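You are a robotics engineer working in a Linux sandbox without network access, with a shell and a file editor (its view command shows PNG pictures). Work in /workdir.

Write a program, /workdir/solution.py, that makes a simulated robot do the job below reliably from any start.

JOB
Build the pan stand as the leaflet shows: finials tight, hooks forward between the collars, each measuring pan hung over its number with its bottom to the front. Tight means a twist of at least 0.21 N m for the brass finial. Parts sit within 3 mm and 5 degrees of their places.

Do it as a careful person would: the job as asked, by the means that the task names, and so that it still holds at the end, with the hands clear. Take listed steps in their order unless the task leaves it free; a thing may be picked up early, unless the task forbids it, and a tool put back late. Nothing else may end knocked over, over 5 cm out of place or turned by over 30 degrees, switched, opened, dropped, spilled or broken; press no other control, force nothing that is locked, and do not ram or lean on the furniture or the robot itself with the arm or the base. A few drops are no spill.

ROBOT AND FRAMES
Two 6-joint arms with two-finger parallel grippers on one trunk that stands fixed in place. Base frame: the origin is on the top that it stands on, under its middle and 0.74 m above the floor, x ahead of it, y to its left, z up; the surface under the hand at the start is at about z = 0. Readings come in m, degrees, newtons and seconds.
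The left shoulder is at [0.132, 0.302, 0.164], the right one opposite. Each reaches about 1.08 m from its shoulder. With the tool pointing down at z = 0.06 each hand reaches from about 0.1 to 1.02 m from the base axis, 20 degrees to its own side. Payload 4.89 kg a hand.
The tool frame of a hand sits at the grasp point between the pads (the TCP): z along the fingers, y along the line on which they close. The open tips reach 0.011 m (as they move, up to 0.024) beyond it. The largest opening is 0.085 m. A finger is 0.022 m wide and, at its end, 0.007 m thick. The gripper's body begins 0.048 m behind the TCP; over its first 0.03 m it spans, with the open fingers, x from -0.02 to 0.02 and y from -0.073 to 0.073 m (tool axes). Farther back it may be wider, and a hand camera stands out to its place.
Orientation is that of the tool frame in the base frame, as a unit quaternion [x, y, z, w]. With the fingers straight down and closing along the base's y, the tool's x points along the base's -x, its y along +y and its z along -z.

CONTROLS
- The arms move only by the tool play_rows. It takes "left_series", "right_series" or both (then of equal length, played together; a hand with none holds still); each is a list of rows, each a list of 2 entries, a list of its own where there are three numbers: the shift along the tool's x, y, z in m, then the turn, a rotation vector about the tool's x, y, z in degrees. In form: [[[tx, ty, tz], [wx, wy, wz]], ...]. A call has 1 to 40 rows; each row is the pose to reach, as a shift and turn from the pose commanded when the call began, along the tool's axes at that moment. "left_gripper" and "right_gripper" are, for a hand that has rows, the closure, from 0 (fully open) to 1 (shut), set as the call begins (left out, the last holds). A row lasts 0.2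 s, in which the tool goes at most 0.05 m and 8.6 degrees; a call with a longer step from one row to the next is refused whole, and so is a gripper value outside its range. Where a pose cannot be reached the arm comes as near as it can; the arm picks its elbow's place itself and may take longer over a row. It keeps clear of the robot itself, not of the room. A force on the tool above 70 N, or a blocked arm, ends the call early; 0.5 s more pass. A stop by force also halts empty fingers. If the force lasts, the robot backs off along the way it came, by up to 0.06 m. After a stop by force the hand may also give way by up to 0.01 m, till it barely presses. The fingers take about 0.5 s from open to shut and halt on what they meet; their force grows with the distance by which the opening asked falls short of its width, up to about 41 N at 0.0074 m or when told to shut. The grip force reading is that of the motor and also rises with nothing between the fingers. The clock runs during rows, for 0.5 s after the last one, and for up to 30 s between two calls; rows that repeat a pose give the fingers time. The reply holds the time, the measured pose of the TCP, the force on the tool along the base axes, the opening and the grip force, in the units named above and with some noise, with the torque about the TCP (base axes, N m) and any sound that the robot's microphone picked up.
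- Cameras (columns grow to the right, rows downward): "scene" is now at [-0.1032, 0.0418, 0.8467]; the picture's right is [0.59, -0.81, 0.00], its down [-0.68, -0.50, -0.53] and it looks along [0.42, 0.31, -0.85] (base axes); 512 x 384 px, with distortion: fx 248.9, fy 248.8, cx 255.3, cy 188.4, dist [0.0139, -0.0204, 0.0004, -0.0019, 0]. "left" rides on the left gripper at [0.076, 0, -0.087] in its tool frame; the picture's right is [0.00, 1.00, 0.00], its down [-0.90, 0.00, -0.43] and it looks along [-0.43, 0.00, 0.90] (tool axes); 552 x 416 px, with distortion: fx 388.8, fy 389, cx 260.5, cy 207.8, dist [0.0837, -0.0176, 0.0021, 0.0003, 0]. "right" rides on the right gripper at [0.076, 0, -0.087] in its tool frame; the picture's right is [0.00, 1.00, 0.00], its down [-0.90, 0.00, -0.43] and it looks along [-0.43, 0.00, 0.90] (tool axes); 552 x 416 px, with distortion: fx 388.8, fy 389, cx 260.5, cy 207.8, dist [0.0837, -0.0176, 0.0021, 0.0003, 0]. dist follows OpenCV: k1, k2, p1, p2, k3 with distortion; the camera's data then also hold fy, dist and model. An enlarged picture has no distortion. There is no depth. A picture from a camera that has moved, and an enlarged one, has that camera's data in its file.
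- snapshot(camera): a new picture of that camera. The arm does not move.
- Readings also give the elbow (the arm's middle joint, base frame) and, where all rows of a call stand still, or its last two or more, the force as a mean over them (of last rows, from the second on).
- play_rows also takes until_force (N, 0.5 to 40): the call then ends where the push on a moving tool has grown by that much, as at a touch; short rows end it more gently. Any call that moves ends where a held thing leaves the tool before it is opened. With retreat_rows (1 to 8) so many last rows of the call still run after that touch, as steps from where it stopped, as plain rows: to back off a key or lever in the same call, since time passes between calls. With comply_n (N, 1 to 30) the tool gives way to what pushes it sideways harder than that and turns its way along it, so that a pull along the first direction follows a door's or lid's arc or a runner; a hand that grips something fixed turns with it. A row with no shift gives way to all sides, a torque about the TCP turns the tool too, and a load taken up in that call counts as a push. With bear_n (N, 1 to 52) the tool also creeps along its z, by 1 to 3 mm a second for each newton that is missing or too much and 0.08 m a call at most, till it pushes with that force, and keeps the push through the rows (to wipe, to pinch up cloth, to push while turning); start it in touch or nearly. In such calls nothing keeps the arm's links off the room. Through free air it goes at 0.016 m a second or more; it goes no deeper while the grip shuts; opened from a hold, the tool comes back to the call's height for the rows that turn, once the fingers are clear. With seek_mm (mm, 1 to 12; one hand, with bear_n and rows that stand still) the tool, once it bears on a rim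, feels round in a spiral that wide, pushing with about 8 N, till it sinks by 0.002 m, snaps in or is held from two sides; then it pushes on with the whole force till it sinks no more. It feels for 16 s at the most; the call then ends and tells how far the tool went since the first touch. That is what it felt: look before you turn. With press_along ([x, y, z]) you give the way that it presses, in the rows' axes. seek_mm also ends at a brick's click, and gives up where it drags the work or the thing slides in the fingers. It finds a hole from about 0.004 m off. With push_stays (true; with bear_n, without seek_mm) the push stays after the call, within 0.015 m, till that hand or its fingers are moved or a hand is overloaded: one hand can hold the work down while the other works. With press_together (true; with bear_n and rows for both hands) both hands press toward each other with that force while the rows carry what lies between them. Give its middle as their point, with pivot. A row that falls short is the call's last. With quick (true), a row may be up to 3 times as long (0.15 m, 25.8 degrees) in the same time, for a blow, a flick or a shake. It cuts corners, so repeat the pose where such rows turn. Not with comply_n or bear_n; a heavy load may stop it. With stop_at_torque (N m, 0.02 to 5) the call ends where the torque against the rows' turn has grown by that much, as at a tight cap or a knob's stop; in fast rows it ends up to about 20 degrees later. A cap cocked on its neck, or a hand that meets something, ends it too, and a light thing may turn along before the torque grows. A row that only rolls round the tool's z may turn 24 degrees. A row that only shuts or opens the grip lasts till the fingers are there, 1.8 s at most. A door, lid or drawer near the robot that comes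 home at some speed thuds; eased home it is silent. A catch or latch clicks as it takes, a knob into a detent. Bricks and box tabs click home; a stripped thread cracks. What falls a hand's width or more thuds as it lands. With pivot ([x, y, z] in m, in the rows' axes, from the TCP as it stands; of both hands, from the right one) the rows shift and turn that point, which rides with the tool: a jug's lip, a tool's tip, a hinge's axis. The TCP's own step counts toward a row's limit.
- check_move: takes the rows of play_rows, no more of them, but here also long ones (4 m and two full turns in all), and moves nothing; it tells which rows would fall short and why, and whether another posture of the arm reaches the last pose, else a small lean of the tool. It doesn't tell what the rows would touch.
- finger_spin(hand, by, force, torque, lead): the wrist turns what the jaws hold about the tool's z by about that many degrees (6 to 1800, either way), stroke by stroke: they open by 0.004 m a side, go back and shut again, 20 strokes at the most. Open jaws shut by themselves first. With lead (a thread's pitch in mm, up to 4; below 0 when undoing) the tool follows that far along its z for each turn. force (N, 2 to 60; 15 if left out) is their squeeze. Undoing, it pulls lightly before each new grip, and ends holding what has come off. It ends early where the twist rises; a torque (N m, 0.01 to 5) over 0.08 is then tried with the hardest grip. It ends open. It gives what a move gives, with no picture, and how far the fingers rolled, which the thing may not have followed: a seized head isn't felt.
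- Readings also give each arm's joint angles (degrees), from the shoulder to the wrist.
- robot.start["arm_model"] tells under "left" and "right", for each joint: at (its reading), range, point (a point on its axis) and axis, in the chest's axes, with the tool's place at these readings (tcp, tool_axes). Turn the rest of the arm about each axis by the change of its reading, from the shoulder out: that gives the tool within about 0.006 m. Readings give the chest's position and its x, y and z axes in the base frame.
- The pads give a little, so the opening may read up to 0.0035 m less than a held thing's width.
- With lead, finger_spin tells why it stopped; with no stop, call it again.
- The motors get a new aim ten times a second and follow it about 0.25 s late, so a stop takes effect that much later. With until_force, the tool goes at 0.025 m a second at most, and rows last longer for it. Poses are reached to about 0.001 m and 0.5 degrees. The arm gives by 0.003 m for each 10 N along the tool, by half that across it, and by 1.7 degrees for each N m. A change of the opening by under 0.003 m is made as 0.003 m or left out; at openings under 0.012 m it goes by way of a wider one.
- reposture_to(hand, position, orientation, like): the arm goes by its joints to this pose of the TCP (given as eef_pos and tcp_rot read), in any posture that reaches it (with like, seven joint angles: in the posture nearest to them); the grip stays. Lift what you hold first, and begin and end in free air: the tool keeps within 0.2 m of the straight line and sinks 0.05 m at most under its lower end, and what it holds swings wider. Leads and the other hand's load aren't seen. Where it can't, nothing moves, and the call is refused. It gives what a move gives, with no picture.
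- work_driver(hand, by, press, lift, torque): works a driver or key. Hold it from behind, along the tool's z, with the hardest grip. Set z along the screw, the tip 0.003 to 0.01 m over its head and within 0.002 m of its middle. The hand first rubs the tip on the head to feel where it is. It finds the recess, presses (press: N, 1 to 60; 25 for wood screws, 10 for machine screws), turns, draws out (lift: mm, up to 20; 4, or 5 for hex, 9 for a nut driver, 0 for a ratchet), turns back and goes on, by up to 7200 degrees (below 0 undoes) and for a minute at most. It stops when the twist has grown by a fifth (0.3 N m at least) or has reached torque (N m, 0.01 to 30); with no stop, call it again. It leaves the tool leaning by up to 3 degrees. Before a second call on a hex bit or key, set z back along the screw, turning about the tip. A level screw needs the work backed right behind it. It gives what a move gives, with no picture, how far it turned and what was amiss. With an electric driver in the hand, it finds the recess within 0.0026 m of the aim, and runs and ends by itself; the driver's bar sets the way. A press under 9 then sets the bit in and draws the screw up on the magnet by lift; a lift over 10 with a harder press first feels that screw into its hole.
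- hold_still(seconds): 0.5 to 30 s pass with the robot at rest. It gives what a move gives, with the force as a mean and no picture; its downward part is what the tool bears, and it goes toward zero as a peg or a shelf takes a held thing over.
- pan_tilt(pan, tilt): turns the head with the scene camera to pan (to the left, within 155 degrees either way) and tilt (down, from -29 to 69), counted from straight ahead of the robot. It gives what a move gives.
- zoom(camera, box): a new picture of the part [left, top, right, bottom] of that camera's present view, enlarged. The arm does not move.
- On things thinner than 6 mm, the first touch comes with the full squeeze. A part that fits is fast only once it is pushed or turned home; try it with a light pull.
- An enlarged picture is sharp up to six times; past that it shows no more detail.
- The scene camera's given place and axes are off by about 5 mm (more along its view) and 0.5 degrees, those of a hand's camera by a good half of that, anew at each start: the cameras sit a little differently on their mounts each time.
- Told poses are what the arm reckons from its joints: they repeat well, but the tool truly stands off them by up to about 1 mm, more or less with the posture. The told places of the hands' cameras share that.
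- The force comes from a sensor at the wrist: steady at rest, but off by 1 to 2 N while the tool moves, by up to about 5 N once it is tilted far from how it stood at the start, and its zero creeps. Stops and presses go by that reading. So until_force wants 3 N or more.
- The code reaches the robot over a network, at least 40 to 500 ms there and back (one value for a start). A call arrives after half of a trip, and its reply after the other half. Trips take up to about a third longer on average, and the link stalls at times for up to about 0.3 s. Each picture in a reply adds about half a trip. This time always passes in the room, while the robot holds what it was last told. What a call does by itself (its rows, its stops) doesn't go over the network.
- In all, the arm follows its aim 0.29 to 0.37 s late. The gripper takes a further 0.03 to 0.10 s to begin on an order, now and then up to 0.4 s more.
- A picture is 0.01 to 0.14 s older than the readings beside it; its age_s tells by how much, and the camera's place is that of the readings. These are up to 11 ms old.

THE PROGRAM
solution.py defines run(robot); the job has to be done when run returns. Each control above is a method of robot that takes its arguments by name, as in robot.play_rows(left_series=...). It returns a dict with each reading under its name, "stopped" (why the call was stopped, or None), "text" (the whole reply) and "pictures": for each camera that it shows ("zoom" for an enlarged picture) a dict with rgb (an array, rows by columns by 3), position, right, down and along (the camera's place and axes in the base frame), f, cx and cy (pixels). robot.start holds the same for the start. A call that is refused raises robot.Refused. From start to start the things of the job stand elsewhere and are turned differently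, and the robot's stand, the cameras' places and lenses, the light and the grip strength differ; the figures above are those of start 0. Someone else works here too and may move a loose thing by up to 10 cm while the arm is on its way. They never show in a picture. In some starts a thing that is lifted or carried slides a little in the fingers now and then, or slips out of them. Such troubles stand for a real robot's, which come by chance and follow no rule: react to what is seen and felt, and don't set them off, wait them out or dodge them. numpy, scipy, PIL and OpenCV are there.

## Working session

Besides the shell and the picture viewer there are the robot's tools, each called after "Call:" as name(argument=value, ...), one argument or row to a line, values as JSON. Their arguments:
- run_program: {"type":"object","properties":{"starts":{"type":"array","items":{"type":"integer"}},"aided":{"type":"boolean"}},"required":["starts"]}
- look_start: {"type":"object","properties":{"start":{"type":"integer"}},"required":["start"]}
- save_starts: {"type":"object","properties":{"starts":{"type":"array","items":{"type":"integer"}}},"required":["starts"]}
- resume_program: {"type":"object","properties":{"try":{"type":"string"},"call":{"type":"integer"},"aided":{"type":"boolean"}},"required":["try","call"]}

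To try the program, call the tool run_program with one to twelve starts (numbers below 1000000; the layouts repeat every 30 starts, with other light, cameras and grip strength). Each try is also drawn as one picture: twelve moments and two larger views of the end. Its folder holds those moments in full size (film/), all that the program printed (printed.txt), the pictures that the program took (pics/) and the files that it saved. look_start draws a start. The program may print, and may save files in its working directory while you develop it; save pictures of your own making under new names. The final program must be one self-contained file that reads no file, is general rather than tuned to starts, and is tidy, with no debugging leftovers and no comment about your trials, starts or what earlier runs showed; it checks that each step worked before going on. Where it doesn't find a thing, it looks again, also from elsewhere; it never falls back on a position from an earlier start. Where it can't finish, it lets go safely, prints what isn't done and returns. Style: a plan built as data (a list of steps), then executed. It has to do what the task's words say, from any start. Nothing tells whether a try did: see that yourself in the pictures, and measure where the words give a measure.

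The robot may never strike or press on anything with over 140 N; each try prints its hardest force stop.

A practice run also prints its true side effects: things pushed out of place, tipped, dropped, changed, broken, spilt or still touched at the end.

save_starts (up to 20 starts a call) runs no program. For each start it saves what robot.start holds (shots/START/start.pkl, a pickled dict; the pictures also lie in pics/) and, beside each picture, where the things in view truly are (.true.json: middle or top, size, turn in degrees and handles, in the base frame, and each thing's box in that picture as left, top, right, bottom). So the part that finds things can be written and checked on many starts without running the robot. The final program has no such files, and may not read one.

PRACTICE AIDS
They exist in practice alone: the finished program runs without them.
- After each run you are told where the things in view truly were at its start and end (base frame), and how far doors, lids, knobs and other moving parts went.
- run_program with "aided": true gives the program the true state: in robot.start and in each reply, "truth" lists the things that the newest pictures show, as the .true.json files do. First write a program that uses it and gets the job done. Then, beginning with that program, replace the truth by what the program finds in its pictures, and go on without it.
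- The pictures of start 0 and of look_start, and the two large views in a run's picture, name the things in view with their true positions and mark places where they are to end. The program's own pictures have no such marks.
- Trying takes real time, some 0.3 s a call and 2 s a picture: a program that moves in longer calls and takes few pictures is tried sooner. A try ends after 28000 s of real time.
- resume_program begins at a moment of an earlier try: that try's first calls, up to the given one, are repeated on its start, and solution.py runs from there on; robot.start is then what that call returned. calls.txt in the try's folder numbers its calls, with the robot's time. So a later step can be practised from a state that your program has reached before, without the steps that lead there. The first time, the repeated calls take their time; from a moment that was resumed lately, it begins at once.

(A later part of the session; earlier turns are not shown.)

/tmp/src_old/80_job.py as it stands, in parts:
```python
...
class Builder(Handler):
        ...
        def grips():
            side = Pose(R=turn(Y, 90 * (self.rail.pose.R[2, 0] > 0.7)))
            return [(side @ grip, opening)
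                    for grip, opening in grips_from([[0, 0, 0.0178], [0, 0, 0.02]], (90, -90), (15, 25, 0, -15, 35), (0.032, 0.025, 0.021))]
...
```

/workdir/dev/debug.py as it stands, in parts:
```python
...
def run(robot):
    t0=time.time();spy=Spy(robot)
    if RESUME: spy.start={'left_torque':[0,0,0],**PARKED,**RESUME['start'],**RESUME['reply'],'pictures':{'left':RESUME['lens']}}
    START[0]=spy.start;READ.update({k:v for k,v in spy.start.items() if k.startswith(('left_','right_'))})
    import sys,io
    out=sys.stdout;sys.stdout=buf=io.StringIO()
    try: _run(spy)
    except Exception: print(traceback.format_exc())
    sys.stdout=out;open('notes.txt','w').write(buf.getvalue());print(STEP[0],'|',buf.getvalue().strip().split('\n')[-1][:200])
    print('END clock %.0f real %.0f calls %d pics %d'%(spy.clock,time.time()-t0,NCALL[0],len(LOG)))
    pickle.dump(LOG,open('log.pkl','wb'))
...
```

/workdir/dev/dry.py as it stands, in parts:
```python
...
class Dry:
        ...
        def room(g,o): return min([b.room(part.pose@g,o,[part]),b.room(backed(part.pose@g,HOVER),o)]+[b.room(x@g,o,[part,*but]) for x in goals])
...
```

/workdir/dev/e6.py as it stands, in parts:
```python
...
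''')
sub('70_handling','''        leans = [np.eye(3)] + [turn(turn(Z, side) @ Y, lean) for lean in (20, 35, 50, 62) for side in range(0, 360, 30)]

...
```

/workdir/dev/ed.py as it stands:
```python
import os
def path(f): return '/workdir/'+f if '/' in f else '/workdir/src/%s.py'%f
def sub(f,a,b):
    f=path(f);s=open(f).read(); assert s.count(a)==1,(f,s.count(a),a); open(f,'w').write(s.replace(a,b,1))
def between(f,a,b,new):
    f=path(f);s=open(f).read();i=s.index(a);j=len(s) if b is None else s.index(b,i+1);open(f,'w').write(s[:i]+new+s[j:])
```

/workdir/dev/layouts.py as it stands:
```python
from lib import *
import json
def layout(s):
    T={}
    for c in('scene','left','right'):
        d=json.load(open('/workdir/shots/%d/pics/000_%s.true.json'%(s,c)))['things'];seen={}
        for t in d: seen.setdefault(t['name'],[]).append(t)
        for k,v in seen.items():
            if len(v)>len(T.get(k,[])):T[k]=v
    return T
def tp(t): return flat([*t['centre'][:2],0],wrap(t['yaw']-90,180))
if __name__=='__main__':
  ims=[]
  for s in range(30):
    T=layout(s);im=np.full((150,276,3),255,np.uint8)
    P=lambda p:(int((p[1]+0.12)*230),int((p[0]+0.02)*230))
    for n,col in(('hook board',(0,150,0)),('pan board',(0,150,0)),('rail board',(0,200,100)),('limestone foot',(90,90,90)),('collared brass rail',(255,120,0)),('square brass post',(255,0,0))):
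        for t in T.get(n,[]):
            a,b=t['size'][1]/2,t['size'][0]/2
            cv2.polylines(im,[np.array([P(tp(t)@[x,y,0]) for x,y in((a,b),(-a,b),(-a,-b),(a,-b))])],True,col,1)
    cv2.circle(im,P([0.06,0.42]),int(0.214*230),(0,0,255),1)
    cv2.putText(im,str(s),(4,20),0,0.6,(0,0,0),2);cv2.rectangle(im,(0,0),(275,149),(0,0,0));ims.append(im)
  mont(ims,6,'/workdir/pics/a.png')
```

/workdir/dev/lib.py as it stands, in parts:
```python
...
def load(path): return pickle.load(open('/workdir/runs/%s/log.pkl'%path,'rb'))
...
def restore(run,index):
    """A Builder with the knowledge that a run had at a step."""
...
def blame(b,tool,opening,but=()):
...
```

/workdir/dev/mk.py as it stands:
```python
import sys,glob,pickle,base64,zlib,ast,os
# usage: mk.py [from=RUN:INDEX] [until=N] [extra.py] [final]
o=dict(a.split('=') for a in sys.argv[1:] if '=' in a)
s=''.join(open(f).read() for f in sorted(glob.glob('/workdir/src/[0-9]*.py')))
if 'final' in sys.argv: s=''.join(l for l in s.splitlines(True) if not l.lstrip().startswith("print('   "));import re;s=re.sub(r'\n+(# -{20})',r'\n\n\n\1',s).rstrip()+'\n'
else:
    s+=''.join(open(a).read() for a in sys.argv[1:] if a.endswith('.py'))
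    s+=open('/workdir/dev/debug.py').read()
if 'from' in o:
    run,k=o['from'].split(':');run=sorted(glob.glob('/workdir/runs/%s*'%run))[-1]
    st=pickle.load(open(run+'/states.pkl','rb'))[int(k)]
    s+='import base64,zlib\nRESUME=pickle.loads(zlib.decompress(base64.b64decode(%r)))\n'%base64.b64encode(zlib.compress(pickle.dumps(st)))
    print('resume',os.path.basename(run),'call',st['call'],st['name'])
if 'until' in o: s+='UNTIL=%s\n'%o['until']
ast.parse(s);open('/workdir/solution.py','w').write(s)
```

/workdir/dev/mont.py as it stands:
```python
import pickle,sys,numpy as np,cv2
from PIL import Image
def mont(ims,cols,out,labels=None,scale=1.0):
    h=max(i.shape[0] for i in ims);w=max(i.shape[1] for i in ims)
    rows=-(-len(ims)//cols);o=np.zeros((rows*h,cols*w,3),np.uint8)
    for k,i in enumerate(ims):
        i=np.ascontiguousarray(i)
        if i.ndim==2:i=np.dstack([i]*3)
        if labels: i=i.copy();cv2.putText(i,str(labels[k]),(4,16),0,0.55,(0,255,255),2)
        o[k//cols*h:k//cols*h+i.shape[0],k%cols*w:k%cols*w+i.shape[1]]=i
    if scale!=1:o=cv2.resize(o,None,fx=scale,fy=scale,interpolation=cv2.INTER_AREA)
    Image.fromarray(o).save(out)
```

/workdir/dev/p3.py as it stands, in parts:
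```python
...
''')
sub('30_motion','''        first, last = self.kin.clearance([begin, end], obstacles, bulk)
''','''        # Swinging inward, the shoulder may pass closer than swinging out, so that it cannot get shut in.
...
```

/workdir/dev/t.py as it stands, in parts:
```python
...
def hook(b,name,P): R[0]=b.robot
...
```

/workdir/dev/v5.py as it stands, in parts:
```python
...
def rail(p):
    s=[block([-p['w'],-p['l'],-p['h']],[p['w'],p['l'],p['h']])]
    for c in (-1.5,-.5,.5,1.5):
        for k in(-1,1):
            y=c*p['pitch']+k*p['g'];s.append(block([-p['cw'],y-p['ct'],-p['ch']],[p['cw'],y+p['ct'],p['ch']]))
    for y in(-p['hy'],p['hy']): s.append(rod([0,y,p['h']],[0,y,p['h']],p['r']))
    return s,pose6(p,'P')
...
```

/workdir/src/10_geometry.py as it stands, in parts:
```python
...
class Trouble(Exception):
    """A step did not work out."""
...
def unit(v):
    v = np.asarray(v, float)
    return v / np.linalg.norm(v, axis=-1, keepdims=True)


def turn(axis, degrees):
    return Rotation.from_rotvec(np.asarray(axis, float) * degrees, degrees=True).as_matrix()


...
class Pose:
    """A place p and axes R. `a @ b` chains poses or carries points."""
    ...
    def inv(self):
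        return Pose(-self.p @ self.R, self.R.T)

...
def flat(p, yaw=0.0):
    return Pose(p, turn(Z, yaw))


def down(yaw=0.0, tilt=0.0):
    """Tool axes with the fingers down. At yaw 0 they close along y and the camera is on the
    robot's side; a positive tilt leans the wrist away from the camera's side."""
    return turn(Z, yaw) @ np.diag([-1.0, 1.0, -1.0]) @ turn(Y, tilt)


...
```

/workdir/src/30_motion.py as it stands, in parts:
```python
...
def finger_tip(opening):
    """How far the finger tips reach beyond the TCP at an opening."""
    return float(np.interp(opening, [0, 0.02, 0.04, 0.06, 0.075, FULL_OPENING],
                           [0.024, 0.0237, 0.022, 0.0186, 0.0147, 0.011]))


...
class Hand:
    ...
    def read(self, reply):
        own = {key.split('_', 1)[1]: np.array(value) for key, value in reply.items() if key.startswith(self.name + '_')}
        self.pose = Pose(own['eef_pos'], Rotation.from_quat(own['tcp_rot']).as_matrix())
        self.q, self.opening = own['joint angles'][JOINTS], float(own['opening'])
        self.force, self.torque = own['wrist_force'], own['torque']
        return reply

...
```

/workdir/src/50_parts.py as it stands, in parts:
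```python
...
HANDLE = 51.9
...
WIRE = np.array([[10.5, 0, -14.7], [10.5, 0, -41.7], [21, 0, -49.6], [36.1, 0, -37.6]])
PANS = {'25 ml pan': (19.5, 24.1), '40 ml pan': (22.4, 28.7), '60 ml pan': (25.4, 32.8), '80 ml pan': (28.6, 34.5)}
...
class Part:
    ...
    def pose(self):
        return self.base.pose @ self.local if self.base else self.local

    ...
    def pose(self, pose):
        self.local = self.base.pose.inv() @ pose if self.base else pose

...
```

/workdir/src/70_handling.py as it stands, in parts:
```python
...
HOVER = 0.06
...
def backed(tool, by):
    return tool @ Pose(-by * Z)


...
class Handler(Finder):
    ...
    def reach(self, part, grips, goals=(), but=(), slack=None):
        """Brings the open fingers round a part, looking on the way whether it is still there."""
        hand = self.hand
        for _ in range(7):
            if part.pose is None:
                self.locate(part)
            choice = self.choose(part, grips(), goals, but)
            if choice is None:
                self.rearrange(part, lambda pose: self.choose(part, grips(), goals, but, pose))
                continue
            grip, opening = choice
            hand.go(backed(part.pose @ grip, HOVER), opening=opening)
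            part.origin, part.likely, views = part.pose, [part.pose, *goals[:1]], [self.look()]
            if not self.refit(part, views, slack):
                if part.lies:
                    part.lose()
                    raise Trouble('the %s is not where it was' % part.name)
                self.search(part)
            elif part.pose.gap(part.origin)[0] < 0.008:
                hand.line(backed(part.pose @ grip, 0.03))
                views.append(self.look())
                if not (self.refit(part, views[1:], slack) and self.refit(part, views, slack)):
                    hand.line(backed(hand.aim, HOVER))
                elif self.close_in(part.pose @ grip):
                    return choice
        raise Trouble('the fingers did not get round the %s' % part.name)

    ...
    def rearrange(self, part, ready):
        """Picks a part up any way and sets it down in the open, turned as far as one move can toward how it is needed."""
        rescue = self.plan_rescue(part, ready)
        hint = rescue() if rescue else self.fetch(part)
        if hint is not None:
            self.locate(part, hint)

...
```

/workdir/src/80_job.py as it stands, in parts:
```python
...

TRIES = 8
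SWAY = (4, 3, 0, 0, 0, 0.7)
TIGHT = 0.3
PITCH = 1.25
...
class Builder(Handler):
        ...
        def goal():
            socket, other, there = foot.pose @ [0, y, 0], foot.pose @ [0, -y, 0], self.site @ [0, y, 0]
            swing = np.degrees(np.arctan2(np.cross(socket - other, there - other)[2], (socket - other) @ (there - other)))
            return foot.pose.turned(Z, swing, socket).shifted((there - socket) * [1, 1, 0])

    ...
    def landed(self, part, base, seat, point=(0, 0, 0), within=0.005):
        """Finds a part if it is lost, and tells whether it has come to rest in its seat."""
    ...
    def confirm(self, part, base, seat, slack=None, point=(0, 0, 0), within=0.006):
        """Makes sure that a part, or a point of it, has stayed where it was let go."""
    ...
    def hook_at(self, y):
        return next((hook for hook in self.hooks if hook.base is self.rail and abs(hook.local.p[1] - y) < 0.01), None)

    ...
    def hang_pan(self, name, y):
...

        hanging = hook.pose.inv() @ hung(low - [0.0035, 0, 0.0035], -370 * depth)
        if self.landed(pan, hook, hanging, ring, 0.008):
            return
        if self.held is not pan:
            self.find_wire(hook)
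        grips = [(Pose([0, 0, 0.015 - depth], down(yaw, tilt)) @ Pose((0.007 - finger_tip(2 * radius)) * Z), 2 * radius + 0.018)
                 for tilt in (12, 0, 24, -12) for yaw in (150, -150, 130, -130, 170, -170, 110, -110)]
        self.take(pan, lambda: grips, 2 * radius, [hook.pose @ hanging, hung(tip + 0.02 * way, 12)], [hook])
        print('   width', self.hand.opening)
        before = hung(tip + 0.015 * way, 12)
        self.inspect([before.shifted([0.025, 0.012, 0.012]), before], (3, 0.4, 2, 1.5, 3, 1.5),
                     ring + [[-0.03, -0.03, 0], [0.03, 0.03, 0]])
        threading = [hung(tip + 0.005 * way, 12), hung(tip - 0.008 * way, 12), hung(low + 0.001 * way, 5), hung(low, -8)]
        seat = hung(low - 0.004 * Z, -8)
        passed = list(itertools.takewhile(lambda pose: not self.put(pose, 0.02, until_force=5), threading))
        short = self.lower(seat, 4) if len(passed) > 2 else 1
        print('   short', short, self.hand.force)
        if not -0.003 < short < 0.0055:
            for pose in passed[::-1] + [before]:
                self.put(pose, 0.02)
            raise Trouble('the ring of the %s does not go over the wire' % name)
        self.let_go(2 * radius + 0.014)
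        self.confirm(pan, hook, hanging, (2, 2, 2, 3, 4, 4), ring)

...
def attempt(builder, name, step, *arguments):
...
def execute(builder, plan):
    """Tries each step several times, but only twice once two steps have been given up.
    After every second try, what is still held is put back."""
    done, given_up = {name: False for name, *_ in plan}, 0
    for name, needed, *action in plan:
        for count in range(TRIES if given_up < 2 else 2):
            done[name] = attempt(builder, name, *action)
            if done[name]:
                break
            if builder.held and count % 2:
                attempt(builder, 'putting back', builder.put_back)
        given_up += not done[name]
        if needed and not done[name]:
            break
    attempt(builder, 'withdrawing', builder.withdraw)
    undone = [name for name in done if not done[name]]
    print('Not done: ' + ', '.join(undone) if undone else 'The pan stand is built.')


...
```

View /workdir/pics/a.png

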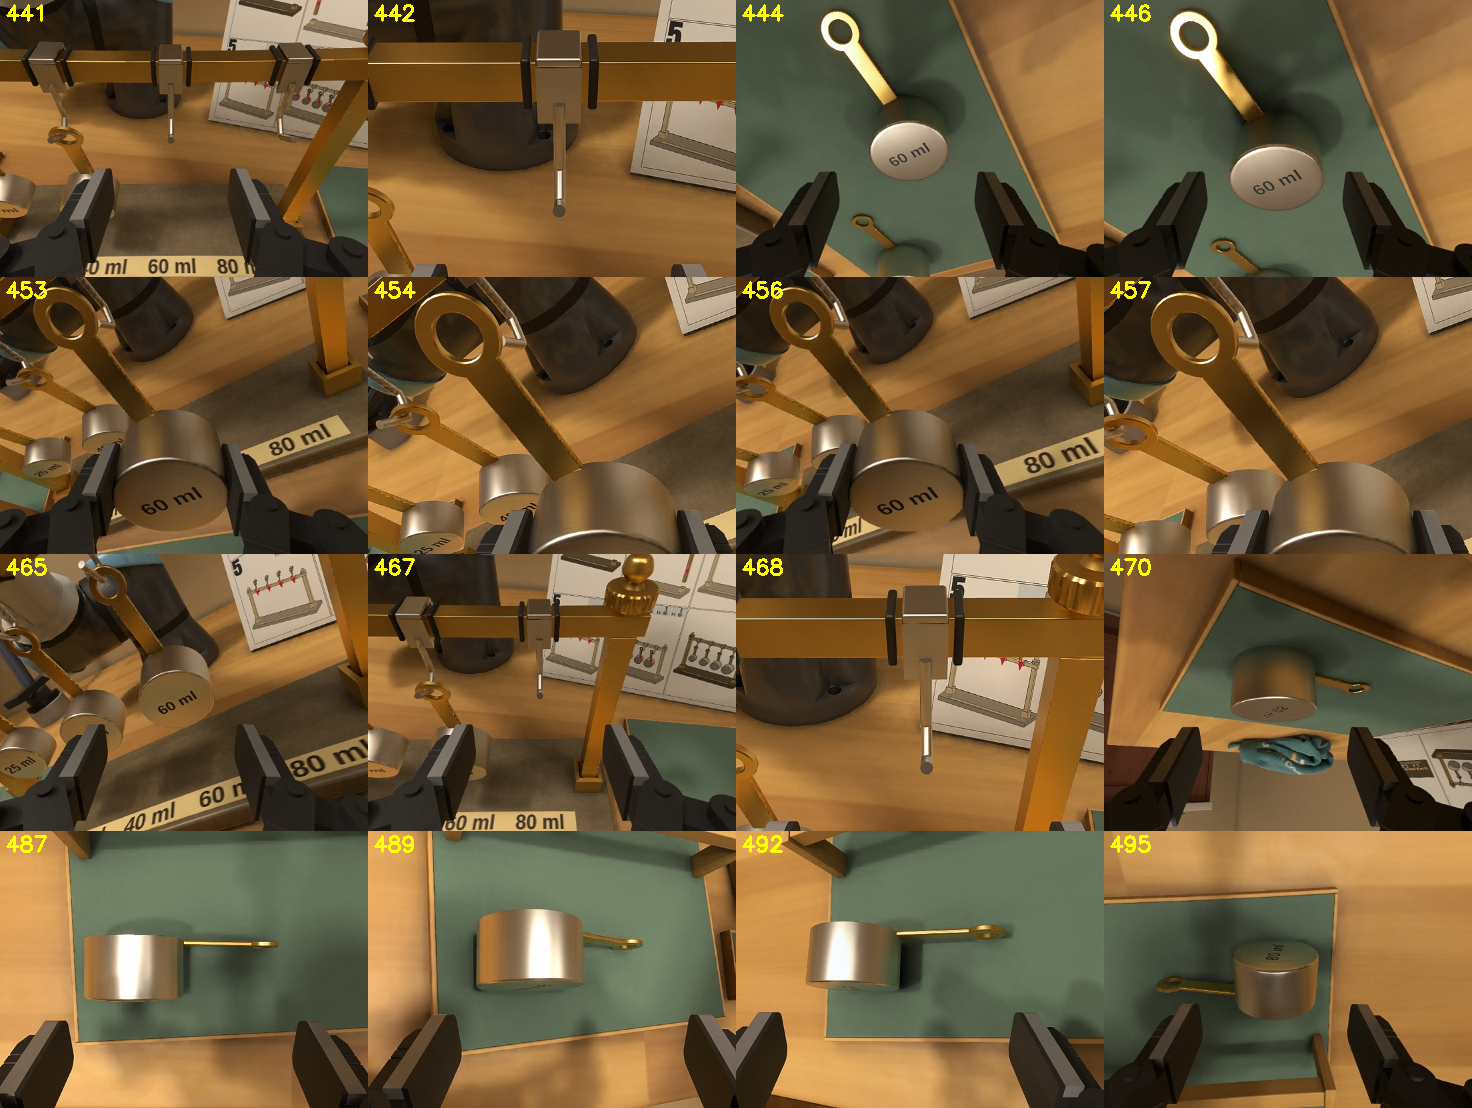

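```bash
cd /workdir/dev; cat lib.py | head -70; ls -d ../runs/*start197 ../runs/*start167 ../runs/*start137; grep -h "   foot" ../runs/*start197/notes.txt | head -2 | cut -c1-250; cat dry.py | head -60
```

```text
import sys,pickle,glob,time,os
sys.path.insert(0,'/workdir/dev')
from mont import mont
for f in sorted(glob.glob('/workdir/src/[0-9]*.py')): exec(compile(open(f).read(),f,'exec'))
np.set_printoptions(precision=3,suppress=True,linewidth=200)
def pic(r): return list(r['pictures'].values())[0]
def overlay(view,items,scale=1,crop=None):
    im=cv2.resize(view.rgb,None,fx=scale,fy=scale,interpolation=cv2.INTER_CUBIC).copy()
    allp=[]
    for shape,pose in items:
        pts,px,n,_=view.edges(shape,pose)
        if not len(px): continue
        w=agreement(view,shape,pose)[:,1]**2
        allp.append(px)
        for p,ww in zip(px,w):
            q=np.round((p+0.5)*scale-0.5).astype(int)
            cv2.rectangle(im,tuple(q-(scale>1)*0),tuple(q+1),(0,255,255) if ww>0.15 else (255,0,255),-1)
    if crop and allp:
        c=(np.vstack(allp).min(0)+np.vstack(allp).max(0))/2*scale
        w,h=crop; x=int(np.clip(c[0]-w/2,0,max(im.shape[1]-w,0)));y=int(np.clip(c[1]-h/2,0,max(im.shape[0]-h,0)))
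        im=im[y:y+h,x:x+w]
    return im
def matches(view, shape, pose, blur):
    rows, pixels, normals,_ = view.edges(shape, pose)
    if not len(rows):
        return rows, pixels, normals, np.zeros(0)
    offsets, clear = view.steps(pixels, normals, 2.5 * blur)
    weight = clear ** 2 * np.exp(-0.5 * (offsets / blur) ** 2)
    best = np.arange(len(rows)), weight.argmax(1)
    return rows, pixels + offsets[best][:, None] * normals, normals, weight[best]
def dimfit(groups,par,free,blurs=(5,3,2,1.5,1,1,1),prior=3.0):
    """groups: list of (views, maker(par)->(shape,pose)); par: dict; free: names. Fits by re-matching edges."""
    par=dict(par);p0=dict(par)
    for blur in blurs:
        rows=[];res=[];W=[]
        for views,maker in groups:
            shape,pose=maker(par)
            for v in views:
                eye=pose.inv()@v.pose.p
                def allpts(shape,pose,like=None):
                    eye=pose.inv()@v.pose.p
                    r=[s.edges(eye,step) for s in shape if s.drawn]
                    return r
                pts,tgt,nrm,w=matches(v,shape,pose,blur);pts=pts[:,:3]
                if not len(pts): continue
                # attach each point to its solid, in normalised solid coordinates
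                step=4*min(np.linalg.norm(s.pose.p-eye) for s in shape)/v.f[0]
                own=np.zeros(len(pts),int);bd=np.full(len(pts),9.)
                for k,s in enumerate(shape):
                    if not s.drawn: continue
                    e=s.edges(eye,step)[:,:3]
                    if not len(e): continue
                    d=np.linalg.norm(pts[:,None]-e[None],axis=2).min(1);own[d<bd]=k;bd=np.minimum(bd,d)
                loc=np.array([(shape[k].pose.inv()@p)/np.maximum(shape[k].half,1e-9) for k,p in zip(own,pts)])
                def miss(pp):
                    sh,po=maker(pp);P=np.zeros_like(pts)
                    for k in set(own): P[own==k]=sh[k].pose@(loc[own==k]*sh[k].half)
                    return ((v.project(po@P)-tgt)*nrm).sum(1)
                m=miss(par);J=np.stack([(miss({**par,n:par[n]+0.01})-m)/0.01 for n in free],1)
                rows.append(J);res.append(m);W.append(w)
        J=np.vstack(rows);m=np.concatenate(res);w=np.concatenate(W);st=np.zeros(len(free))
        cur=np.array([par[n]-p0[n] for n in free])
        for _ in range(5):
            t=w/(1+((m+J@st)/(0.5*blur))**2)/(0.5*blur)**2*0.25
            Hm=(J.T*t)@J+np.eye(len(free))/prior**2
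            st=-np.linalg.solve(Hm,(J.T*t)@m+cur/prior**2)
        for n,s in zip(free,st): par[n]+=s
    sd=np.sqrt(np.diag(np.linalg.inv(Hm)))
    return par,dict(zip(free,sd))
def show(par,sd): print('  '.join('%s=%.2f(%.2f)'%(n,par[n],sd[n]) for n in sd))
../runs/036_start137
../runs/040_start167
../runs/045_start197
   foot [287.3 462.4   0. ] mm [4.31 0.   0.  ] deg site [347.3 468.4   0. ] mm [7.31 0.   0.  ] deg wall -0.23199999999999982 mount [-1.1  1.8  3.2] mm [ 0.17 -0.07  0.04] deg
   foot [287.3 462.4   0. ] mm [4.31 0.   0.  ] deg site [347.3 468.4   0. ] mm [7.31 0.   0.  ] deg wall -0.23199999999999982 mount [-1.1  1.8  3.2] mm [ 0.17 -0.07  0.04] deg
"""Runs the plan without vision or physics on a layout, to test the motion planning."""
from layouts import *
import io,contextlib,lib
G=vars(lib)
def truth(s):
    T=layout(s);hb=tp(T['hook board'][0]) if 'hook board' in T else flat(np.mean([t['centre'] for t in T['square brass post']],0)*[1,1,0]+[0.1,0,0])
    foot=tp(T['limestone foot'][0]) if 'limestone foot' in T else flat(hb.p+[-0.1,0.34,0])
    r=T['collared brass rail'][0];rail=tp(r).shifted(r['centre'][2]*Z)
    if s in(5,17,23,28): rail=rail@Pose(R=turn(Y,-90))
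    rb=tp(T['rail board'][0]) if 'rail board' in T else (rail.levelled() if rail.p[2]>0.02 else flat(foot.p+[0.19,0,0]))
    pb=tp(T['pan board'][0]) if 'pan board' in T else flat([hb.p[0]-0.008,foot.p[1]+0.335,0])
    P={'foot':foot,'hook board':hb,'rail':rail,'rail board':rb,'pan board':pb}
    for k,t in enumerate(sorted(T['brass finial'],key=lambda t:t['centre'][1]),1): P['finial %d'%k]=flat([*t['centre'][:2],0.012])
    for n,(x,y) in zip(PANS,((-0.045,-0.05),(0.113,0.05),(-0.045,0.05),(0.113,-0.05))): P[n]=pb@flat([x,y,0.012+PANS[n][1]/1000],180)
    return P
class Dummy:
    def __init__(s,tool): s.tool=tool;s.screens=[];s.pose=tool@CAMERA;s.twin=None
class Dry:
    Refused=RuntimeError
    def __init__(s,start): s.start=start;s.r={k:v for k,v in start.items() if k.startswith(('left','right'))};s.r.update(text='',stopped=None);s.rows=0;s.worst=(1,'');s.step='';s.width=0.028
    def set(s,hand,P):
        q=hand.kin.solve(P);a=np.zeros(7);n=hand.name
        if q is None: s.worst=(-1,s.step+' unreachable');q=hand.q
        a[JOINTS]=q;s.r.update({n+'_eef_pos':P.p,n+'_tcp_rot':Rotation.from_matrix(P.R).as_quat(),n+'_joint angles':a});return q
    def play_rows(s,**k):
        hand=s.b.hand if s.b.hand.name+'_series' in k else s.b.other;rows,g=k[hand.name+'_series'],k.get(hand.name+'_gripper')
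        qs=[s.set(hand,hand.aim@Pose(p,turn(w,1))) for p,w in rows];s.rows+=len(qs)+3
        if s.b.held and hand.load is not None:
            ps=[p@s.b.grip@s.b.held.middle for p in hand.kin.poses(qs)];k=s.b.held.name[:4].replace('ml','').strip('0123456789 ') or 'pan'
            s.edge[k]=min(s.edge.get(k,1),s.b.wall+0.81-max(p[0] for p in ps))
            for p in ps: s.high.setdefault(k,[]).append(p[2]>0.12)
        if np.abs(np.diff([hand.q]+qs,axis=0)).max()>30: s.worst=(-2,s.step+' jump')
        c=hand.kin.clearance(qs[::2],s.b.obstacles())
        if c.min()<s.worst[0] and hand is s.b.hand:
            import traceback
            s.worst=(c.min(),s.step+('' if c.min()>0.007 else ' '+'/'.join(f.name for f in traceback.extract_stack()[-5:-2])+' '+blame(s.b,hand.kin.poses(qs[::2][c.argmin()])[0],0.05)))
        if g is not None: s.r[hand.name+'_opening']=s.width if g==1 else (1-g)*FULL_OPENING
        return dict(s.r)
    def finger_spin(s,**k): s.set(s.b.hand,s.b.hand.pose.shifted(-0.006*Z));return dict(s.r,stopped='twist',text='twist')
_route=Hand.route;NOHOME=[]
def route(h,goal,opening=None,start=None,load=None):
    r=_route(h,goal,opening,start,load)
    if r is None and goal is h.home and start is not None: NOHOME.append(h.robot.step)
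    return r
Hand.route=route
import atexit,collections;atexit.register(lambda:print('no way home:',dict(collections.Counter(NOHOME))))
def patch(P,robot):
    G['fit']=lambda views,shape,guess,*a,**k:guess
    G['support']=lambda views,shape,pose:0.9 if shape is not HOLES or abs(pose.R[:,2]@robot.b.rail.pose.R[:,2])>0.7 else 0.1
    Bench.look=lambda b,at=None:Dummy(b.hand.pose)
    def spot(b,part,*a,**k):
        if part.pose is None: part.pose=P[part.name]
        return True
    Bench.spot=spot;Handler.gone=lambda b,part:False;robot.edge={};robot.high={}
    def wall(b):
        robot.b=b;b.wall=P['hook board'].p[0]-0.612;b.fixtures.append(block([-900,-2000,0],[b.wall*1000,2000,2000]))
    Bench.find_wall=wall
    def lower(b,pose,force=8): b.put(pose);return 0.0
    Handler.lower=lower
    def locate(b,part,hint=None):
```

```bash
cd /workdir/dev; sed -n '/^def restore/,/^def /p;/^def blame/,/^def /p' lib.py; sed -n 60,120p dry.py; cat > t227.py <<'E'
from lib import *
b=restore('045_start197',27)
b=b[0] if isinstance(b,tuple) else b
print(b.foot.pose.p,b.foot.pose.yaw,b.wall)
def test(name,y,show=True):
    pan=b.parts[name];hook=b.hook_at(y)
    radius, depth = np.array(PANS[name]) / 1000
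    ring = np.array([radius + HANDLE / 1000, 0, 0.0015 - depth])
    low, tip = WIRE[2:] / 1000
    way = unit(tip - low)
    def hung(point, lean):
        R = turn(Y, -lean) @ np.array([Z, -Y, X]).T
        return hook.pose @ Pose(point - R @ ring, R)
    hanging=hung(low - [0.0035, 0, 0.0035], -370 * depth)
    for tilt in (12,0,24,-12):
        out=[]
        for yaw in (150,-150,130,-130,170,-170,110,-110):
            g=Pose([0, 0, 0.015 - depth], down(yaw, tilt)) @ Pose((0.007 - finger_tip(2 * radius)) * Z);o=2*radius+0.018
            r=[b.room(pan.pose@g,o,[pan]),b.room(backed(pan.pose@g,HOVER),o)]+[b.room(goal@g,o,[pan,hook]) for goal in (hanging,hung(tip+0.02*way,12))]
            out.append('%4d:'%yaw+'/'.join('%d'%max(v*1000,-99) for v in r))
        print(tilt,' '.join(out))
test('80 ml pan',0.108)
b.foot.pose=flat([0.344,0.48,0],7.8);b.parts['rail board'].pose=flat([0.47,0.463,0],0)
test('80 ml pan',0.108)
E
python3 t227.py
```

```text
def restore(run,index):
    """A Builder with the knowledge that a run had at a step."""
    run=sorted(glob.glob('/workdir/runs/%s*'%run))[-1];S=pickle.load(open(run+'/states.pkl','rb'))[index]
    r=Fake();r.start={'left_torque':[0,0,0],**PARKED,**S['start'],**S['reply'],'pictures':{'left':S['lens']}};b=Builder(r)
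    for k,v in S['poses'].items(): setattr(b,k,Pose(*v))
    for k,v in S['other'].items(): setattr(b,k,v)
    for k,v in S['parts'].items(): b.parts[k].pose=v and Pose(*v)
    for k,v in S['bases'].items():
        if v: b.parts[k].rest(b.parts[v],b.parts[v].pose.inv()@b.parts[k].pose)
    b.fixtures=unplain(S['fixtures']);b.hand.aim=Pose(*S['aim']);b.idle=b.other.solids();return b
def blame(b,tool,opening,but=()):
def blame(b,tool,opening,but=()):
    q=b.hand.kin.solve(tool)
    if q is None: return 'unreachable'
    out={'self':b.hand.kin.clearance(q,[])[0]}
    for k,s in enumerate(b.fixtures+b.idle): out['fix%d'%k]=b.hand.kin.clearance(q,[s])[0]
    f=finger_balls(opening)
    for n,p in b.parts.items():
        if p.pose is not None and p not in but:
            out[n]=b.hand.kin.clearance(q,p.solids())[0]
            out['f '+n]=0.008+4*min((s.distance(tool@f[:,:3])-f[:,3]).min() for s in p.solids())
    return ', '.join('%s %.0f'%(k,v*1000) for k,v in sorted(out.items(),key=lambda kv:kv[1])[:2] if v<0.03)
Solid.distance=lambda s,p:distances([s],p)[0]
_cl=Kinematics.clearance
Kinematics.clearance=lambda k,q,obs,*a,**kw:_cl(k,q,obs or [ball([9000,0,0],1)],*a,**kw)

import warnings;warnings.filterwarnings('ignore',message='Gimbal')
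Pose.__repr__=lambda self:'%s mm %s deg' % (np.round(self.p * 1000, 1), np.round(Rotation.from_matrix(self.R).as_euler('ZYX', degrees=True), 2))
    def locate(b,part,hint=None):
        part.rest(None,robot.last[part.name]);robot.log.append(('locate',0))
    Finder.locate=locate;robot.last={}
    if not hasattr(Handler,'_let_go'): Handler._let_go=Handler.let_go;Handler._plan_move=Handler.plan_move
    def let_go(b,*a,**k):
        part=b.held;Handler._let_go(b,*a,**k)
        if part: robot.last[part.name]=part.pose
    Handler.let_go=let_go
    def plan_move(b,part,ready):
        r=Handler._plan_move(b,part,ready)
        if r: robot.width=r[2];robot.moves.append(b.hand.name[0].upper()+part.name+(WHY[0] if os.environ.get('W') else ''))
        return r
    Handler.plan_move=plan_move;robot.moves=[]
    if not hasattr(Handler,'_reach'): Handler._reach=Handler.reach
    def reach(b,part,*a,**k):
        robot.width=0.066 if 'board' in part.name else {'foot':.028,'post':.016,'rail':.014,'fini':.028,'hook':.019}.get(part.name[:4]) or PANS[part.name][0]/500
        c=Handler._reach(b,part,*a,**k);robot.log.append((part.name,round(angle(b.hand.pose.R[:,2],-Z))));return c
    Handler.reach=reach
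_choose=Handler.choose;WHY=['']
def choose(b,part,grips,goals=(),but=(),pose=None):
    c=_choose(b,part,grips,goals,but,pose)
    if c is None and VERBOSE and pose is None:
        def room(g,o): return min([b.room(part.pose@g,o,[part]),b.room(backed(part.pose@g,HOVER),o)]+[b.room(x@g,o,[part,*but]) for x in goals])
        g,o=max(grips,key=lambda go:room(*go))
        WHY[0]='%s at %s wall %.3f tool %s: '%(part.name,part.pose.p,b.wall,(part.pose@g).R[:,2])+' | '.join([blame(b,part.pose@g,o,[part]),blame(b,backed(part.pose@g,HOVER),o)]+[blame(b,x@g,o,[part,*but]) for x in goals])+(' foot %s'%b.foot.pose.p[:2])
    return c
Handler.choose=choose;VERBOSE=os.environ.get('V')
def dry(s,hook=None):
    P=truth(s);robot=Dry(pickle.load(open('/workdir/shots/%d/start.pkl'%s,'rb')));robot.log=[];patch(P,robot);fails=[]
    def execute(b,plan):
        robot.b=b
        for name,need,step,*a in plan:
            robot.step=name;t=time.time()
            try:
                if hook: hook(b,name,P)
                step(*a)
                if name[:4]=='look' and len(b.before)<6: fails.append('views %d'%len(b.before))
            except Trouble as e:
                fails.append('%s: %s'%(name,e) if not VERBOSE else '' if fails and 'pan' in name and 'hook' in ''.join(fails) else '\n    %s: %s'%(name,WHY[0] if 'no room' in str(e) or 'no place' in str(e) else e))
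                if b.held: b.held.pose=Pose([5,5,5]);b.held=b.grip=b.hand.load=None
                if not name.startswith(('hook','fin')) and 'pan' not in name: break
            if time.time()-t>25: fails.append('%s slow %.0f'%(name,time.time()-t))
    G['execute']=execute
    with contextlib.redirect_stdout(io.StringIO()): G['run'](robot)
    return robot,fails,P
if __name__=='__main__':
    for s in map(int,sys.argv[1:]):
        t=time.time();r,fails,P=dry(s);b=r.b
        print(s,'%.0fs rows %d'%(time.time()-t,r.rows),'worst %.0f %s'%(r.worst[0]*1000,r.worst[1]),'move',np.round((b.foot.pose.p-P['foot'].p)[:2]*1000),'%.0f'%b.foot.pose.yaw,'takes',len(r.log),r.moves,'board',np.round(b.parts['rail board'].pose.gap(P['rail board']),3),'edge',{k:round(v*1000) for k,v in r.edge.items()},'high',{k:sum(v) for k,v in r.high.items()},*fails,flush=True)
[0.344 0.468 0.   ] 7.360973327526044 -0.23199999999999982
12  150:35/50/-48/22 -150:35/50/-48/50  130:35/50/-36/16 -130:35/50/-35/50  170:35/50/-55/31 -170:35/50/-55/50  110:26/44/-19/19 -110:35/50/-19/50
0  150:39/50/-1/29 -150:39/50/-1/50  130:39/50/-1/28 -130:39/50/-1/50  170:39/50/-1/40 -170:39/50/-1/50  110:39/50/-1/34 -110:39/50/-1/50
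24  150:30/30/-91/10 -150:31/50/-90/43  130:31/40/-66/5 -130:31/50/-66/50  170:31/36/-99/21 -170:31/49/-99/37  110:2/13/-34/5 -110:31/50/-38/50
-12  150:23/50/14/37 -150:-7/12/18/50  130:35/50/19/41 -130:0/18/19/50  170:5/32/11/41 -170:-6/17/4/50  110:35/50/7/49 -110:4/23/7/48
12  150:35/50/-48/21 -150:35/50/-48/50  130:32/50/-36/14 -130:35/50/-35/50  170:35/50/-55/30 -170:35/50/-55/50  110:15/35/-19/18 -110:35/50/-19/50
0  150:39/50/-1/27 -150:39/50/-1/50  130:39/50/-1/26 -130:39/50/-1/50  170:39/50/-1/38 -170:39/50/-1/50  110:39/50/-1/33 -110:39/50/-1/50
24  150:30/30/-91/9 -150:31/50/-90/42  130:29/40/-66/3 -130:31/50/-66/50  170:31/36/-99/19 -170:31/49/-99/37  110:-5/7/-34/3 -110:31/50/-39/50
-12  150:17/48/14/36 -150:-7/14/18/50  130:35/50/19/39 -130:-8/13/19/49  170:0/28/11/39 -170:-8/16/4/50  110:35/50/7/47 -110:-2/17/7/47
```

```bash
cd /workdir/dev; grep -h "   seen" ../runs/04[5-9]_*/notes.txt | python3 -c "
import sys,re,numpy as np
A=np.array([[float(x) for x in re.findall(r'-?\d+\.?\d*(?:e-?\d+)?',l)] for l in sys.stdin])
print(len(A));print(np.percentile(A,[0,2,25,50,75,98,100],axis=0).round(1))"
cat >> t227.py <<'E'
pan=b.parts['80 ml pan'];hook=b.hook_at(0.108);print(hook.local)
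radius, depth = np.array(PANS[pan.name]) / 1000
ring = np.array([radius + HANDLE / 1000, 0, 0.0015 - depth]);low, tip = WIRE[2:] / 1000
for pitch in (0,2,4,-2):
  hp=hook.pose@Pose(R=turn(Y,pitch))
  def hung(point, lean):
        R = turn(Y, -lean) @ np.array([Z, -Y, X]).T
        return hp @ Pose(point - R @ ring, R)
  for tilt in (0,-12):
    g=Pose([0, 0, 0.015 - depth], down(130, tilt)) @ Pose((0.007 - finger_tip(2 * radius)) * Z)
    print(pitch,tilt,'hanging:',blame(b,hung(low - [0.0035, 0, 0.0035], -370 * depth)@g,0.075,[pan,hook]),'| seat:',blame(b,hung(low - 0.004 * Z, -8)@g,0.075,[pan,hook]))
E
python3 t227.py | tail -9; cd ../runs/050_start227; ls pics | grep -E '^(46[5-9]|47[0-9])_'; cat pics/467_left.json 2>/dev/null | head -c 600
```

```text
188
[[-7.000e-01 -1.100e+02  7.400e+00 -3.600e+00 -6.400e+00 -1.600e+00]
 [-5.000e-01 -1.094e+02  7.500e+00 -2.400e+00 -4.100e+00 -1.600e+00]
 [-1.000e-01 -3.760e+01  8.000e+00 -8.000e-01 -1.100e+00 -7.000e-01]
 [ 0.000e+00  3.410e+01  8.600e+00 -1.000e-01 -1.000e-01 -1.000e-01]
 [ 2.000e-01  1.066e+02  9.000e+00  1.000e+00  1.100e+00  3.000e-01]
 [ 5.000e-01  1.087e+02  9.700e+00  2.000e+00  3.400e+00  1.300e+00]
 [ 6.000e-01  1.102e+02  1.000e+01  2.500e+00  5.500e+00  1.700e+00]]
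[ -0.2 107.8   7.7] mm [ 0.39 -0.54  0.15] deg
0 0 hanging: fix0 -2, rail board 10 | seat: rail board 20, fix0 20
0 -12 hanging: foot 20 | seat: 
2 0 hanging: fix0 -11, rail board 2 | seat: fix0 10, rail board 17
2 -12 hanging: foot 14, rail board 26 | seat: foot 26
4 0 hanging: fix0 -21, rail board -7 | seat: fix0 0, rail board 10
4 -12 hanging: foot 9, fix0 16 | seat: foot 20
-2 0 hanging: fix0 8, rail board 16 | seat: rail board 21, self 22
-2 -12 hanging: foot 26 | seat: 
466_left.json
466_left.png
473_left.json
473_left.png
474_zoom.json
474_zoom.png
476_left.json
476_left.png
477_zoom.json
477_zoom.png
```

View /workdir/runs/050_start236/film.png

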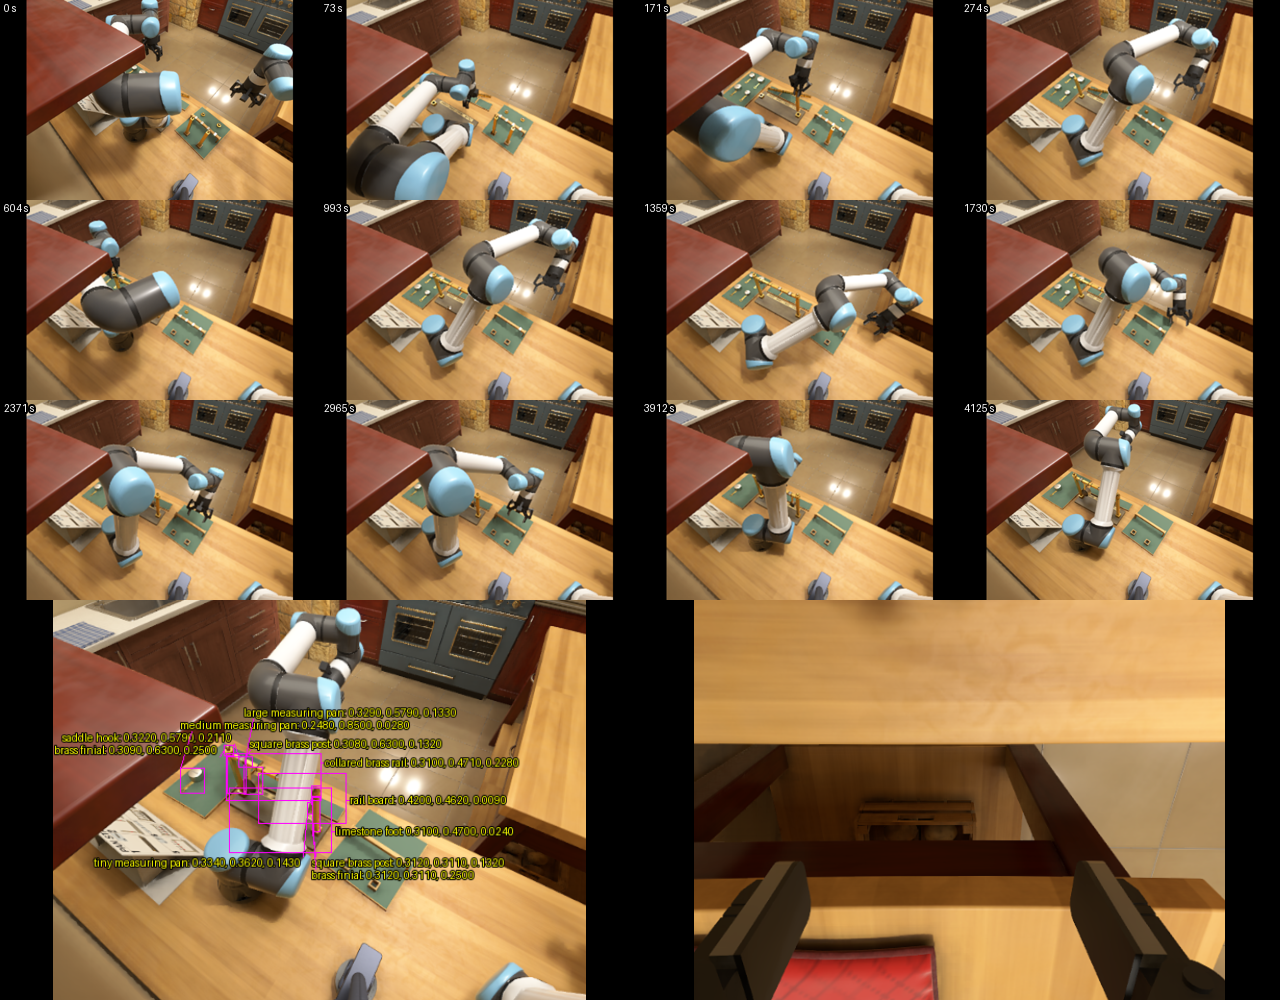

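```bash
cd /workdir/dev; cat > e_t3.py <<'E'
from ed import *
sub('80_job','''            R = turn(Y, -lean) @ np.array([Z, -Y, X]).T
            return hook.pose @ Pose(point - R @ ring, R)

        hanging = hook.pose.inv() @ hung(low - [0.0035, 0, 0.0035], -370 * depth)
        if self.landed(pan, hook, hanging, ring, 0.008):
            return
''','''            R = self.rail.pose.R @ turn(Y, -lean) @ np.array([Z, -Y, X]).T
            return Pose(hook.pose @ point - R @ ring, R)

        def hanging():
            return hook.pose.inv() @ hung(low - [0.0035, 0, 0.0035], -370 * depth)

        if self.landed(pan, hook, hanging(), ring, 0.008):
            return
''')
sub('80_job',"[hook.pose @ hanging, hung(tip + 0.02 * way, 12)]","[hook.pose @ hanging(), hung(tip + 0.02 * way, 12)]")
sub('80_job',"self.confirm(pan, hook, hanging, ","self.confirm(pan, hook, hanging(), ")
sub('80_job','''    """Tries each step several times, but only twice once two steps have been given up.
    After every second try, what is still held is put back."""
    done, given_up = {name: False for name, *_ in plan}, 0
    for name, needed, *action in plan:
        for count in range(TRIES if given_up < 2 else 2):
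            done[name] = attempt(builder, name, *action)
            if done[name]:
                break
            if builder.held and count % 2:
                attempt(builder, 'putting back', builder.put_back)
        given_up += not done[name]
''','''    """Tries each step several times, or just once when it has grown late.
    After every second try, and after the last one, what is still held is put back."""
    done = {name: False for name, *_ in plan}
    for name, needed, *action in plan:
        for count in range(TRIES):
            done[name] = attempt(builder, name, *action)
            if done[name]:
                break
            late = builder.hand.clock > PATIENCE
            if builder.held and (count % 2 or late):
                attempt(builder, 'putting back', builder.put_back)
            if late:
                break
''')
sub('80_job',"TRIES = 8\n","TRIES = 8\nPATIENCE = 3000\n")
sub('30_motion',"        self.force, self.torque = own['wrist_force'], own['torque']\n","        self.force, self.torque, self.clock = own['wrist_force'], own['torque'], reply['clock']\n")
sub('70_handling','''            if choice is None:
                self.rearrange(''','''            if choice is None:
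                if not any(all(self.room(goal @ grip, opening, [part, *but]) > 0.008 for goal in goals) for grip, opening in grips()):
                    raise Trouble('the hand has no room where the %s is to go' % part.name)
                self.rearrange(''')
E
PYTHONPATH=. python3 e_t3.py; sed -i "s/s.r.update(text='',stopped=None)/s.r.update(text='',stopped=None,clock=0)/" dry.py; sed -i "s/r.start={'left_torque':\[0,0,0\],/r.start={'clock':0,'left_torque':[0,0,0],/" lib.py; sed -i "s/spy.start={'left_torque'/spy.start={'clock':0,'left_torque'/" debug.py
python3 - <<'E'
import pickle
s=pickle.load(open('/workdir/shots/17/start.pkl','rb'));print(repr(s['clock']))
E
grep -n "def rail_grips" -A4 ../src/80_job.py
(python3 dry.py 17 5 23 | cut -c1-170) & (python3 dry.py 26 28 9 | cut -c1-170); wait
```

```text
0.0
185:    def rail_grips(self):
186-        side = Pose(R=turn(Y, 90 * (self.rail.pose.R[2, 0] > 0.7)))
187-        grips = grips_from([[0, 0, 0.0178], [0, 0, 0.02]], (90, -90), (15, 25, 0, -15, 35), (0.032, 0.025))
188-        return [(side @ grip, opening) for grip, opening in grips]
189-
26 17s rows 3635 worst 12 hook 3 move [90.  6.] 11 takes 15 ['Lfinial 2'] board [0. 0.] edge {'post': 204, 'rail': 101, 'fini': 50, 'hook': 57, 'm': 130} high {'post': np
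28 13s rows 3448 worst 8 finial 2 move [ 60. -30.] -2 takes 15 [] board [0. 0.] edge {'post': 183, 'rail': 60, 'fini': 70, 'hook': 41, 'm': 118} high {'post': np.int64(16
9 16s rows 3567 worst 9 finial 2 move [98. -0.] -1 takes 16 [] board [0.005 6.   ] edge {'post': 176, 'rail': 115, 'fini': 62, 'hook': 30, 'm': 108} high {'post': np.int6
no way home: {}
17 18s rows 3600 worst 13 finial 2 move [68. 33.] 7 takes 15 ['Lfinial 2'] board [0. 0.] edge {'post': 207, 'rail': 57, 'fini': 52, 'hook': 50, 'm': 125} high {'post': np
5 19s rows 3818 worst 12 finial 2 move [75. -6.] 2 takes 15 ['Lrail', 'Lfinial 2'] board [0. 0.] edge {'rail': 120, 'post': 190, 'fini': 74, 'hook': 46, 'm': 111} high {'
23 13s rows 3517 worst 10 rail move [90.  0.] 0 takes 15 [] board [0. 0.] edge {'post': 178, 'rail': 57, 'fini': 81, 'hook': 35, 'm': 114} high {'post': np.int64(163), 'r
no way home: {}
```

```bash
cd /workdir/dev; cat > e_t4.py <<'E'
from ed import *
sub('70_handling','''                if not any(all(self.room(goal @ grip, opening, [part, *but]) > 0.008 for goal in goals) for grip, opening in grips()):
                    raise''','''                placeable = (all(self.room(goal @ grip, opening, [part, *but]) > 0.008 for goal in goals) for grip, opening in grips())
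                if part is not self.rail and not any(placeable):
                    raise''')
E
PYTHONPATH=. python3 e_t4.py; python3 dry.py 17 | cut -c1-100; python3 mk.py final; cp ../solution.py final_051.py; cd ..; python3 -c "import solution"; rm -rf __pycache__; diff dev/final_050.py solution.py | grep -c '^[<>]'
```

```text
17 16s rows 3600 worst 13 finial 2 move [68. 33.] 7 takes 15 ['Lfinial 2'] board [0. 0.] edge {'post
no way home: {}
34
```

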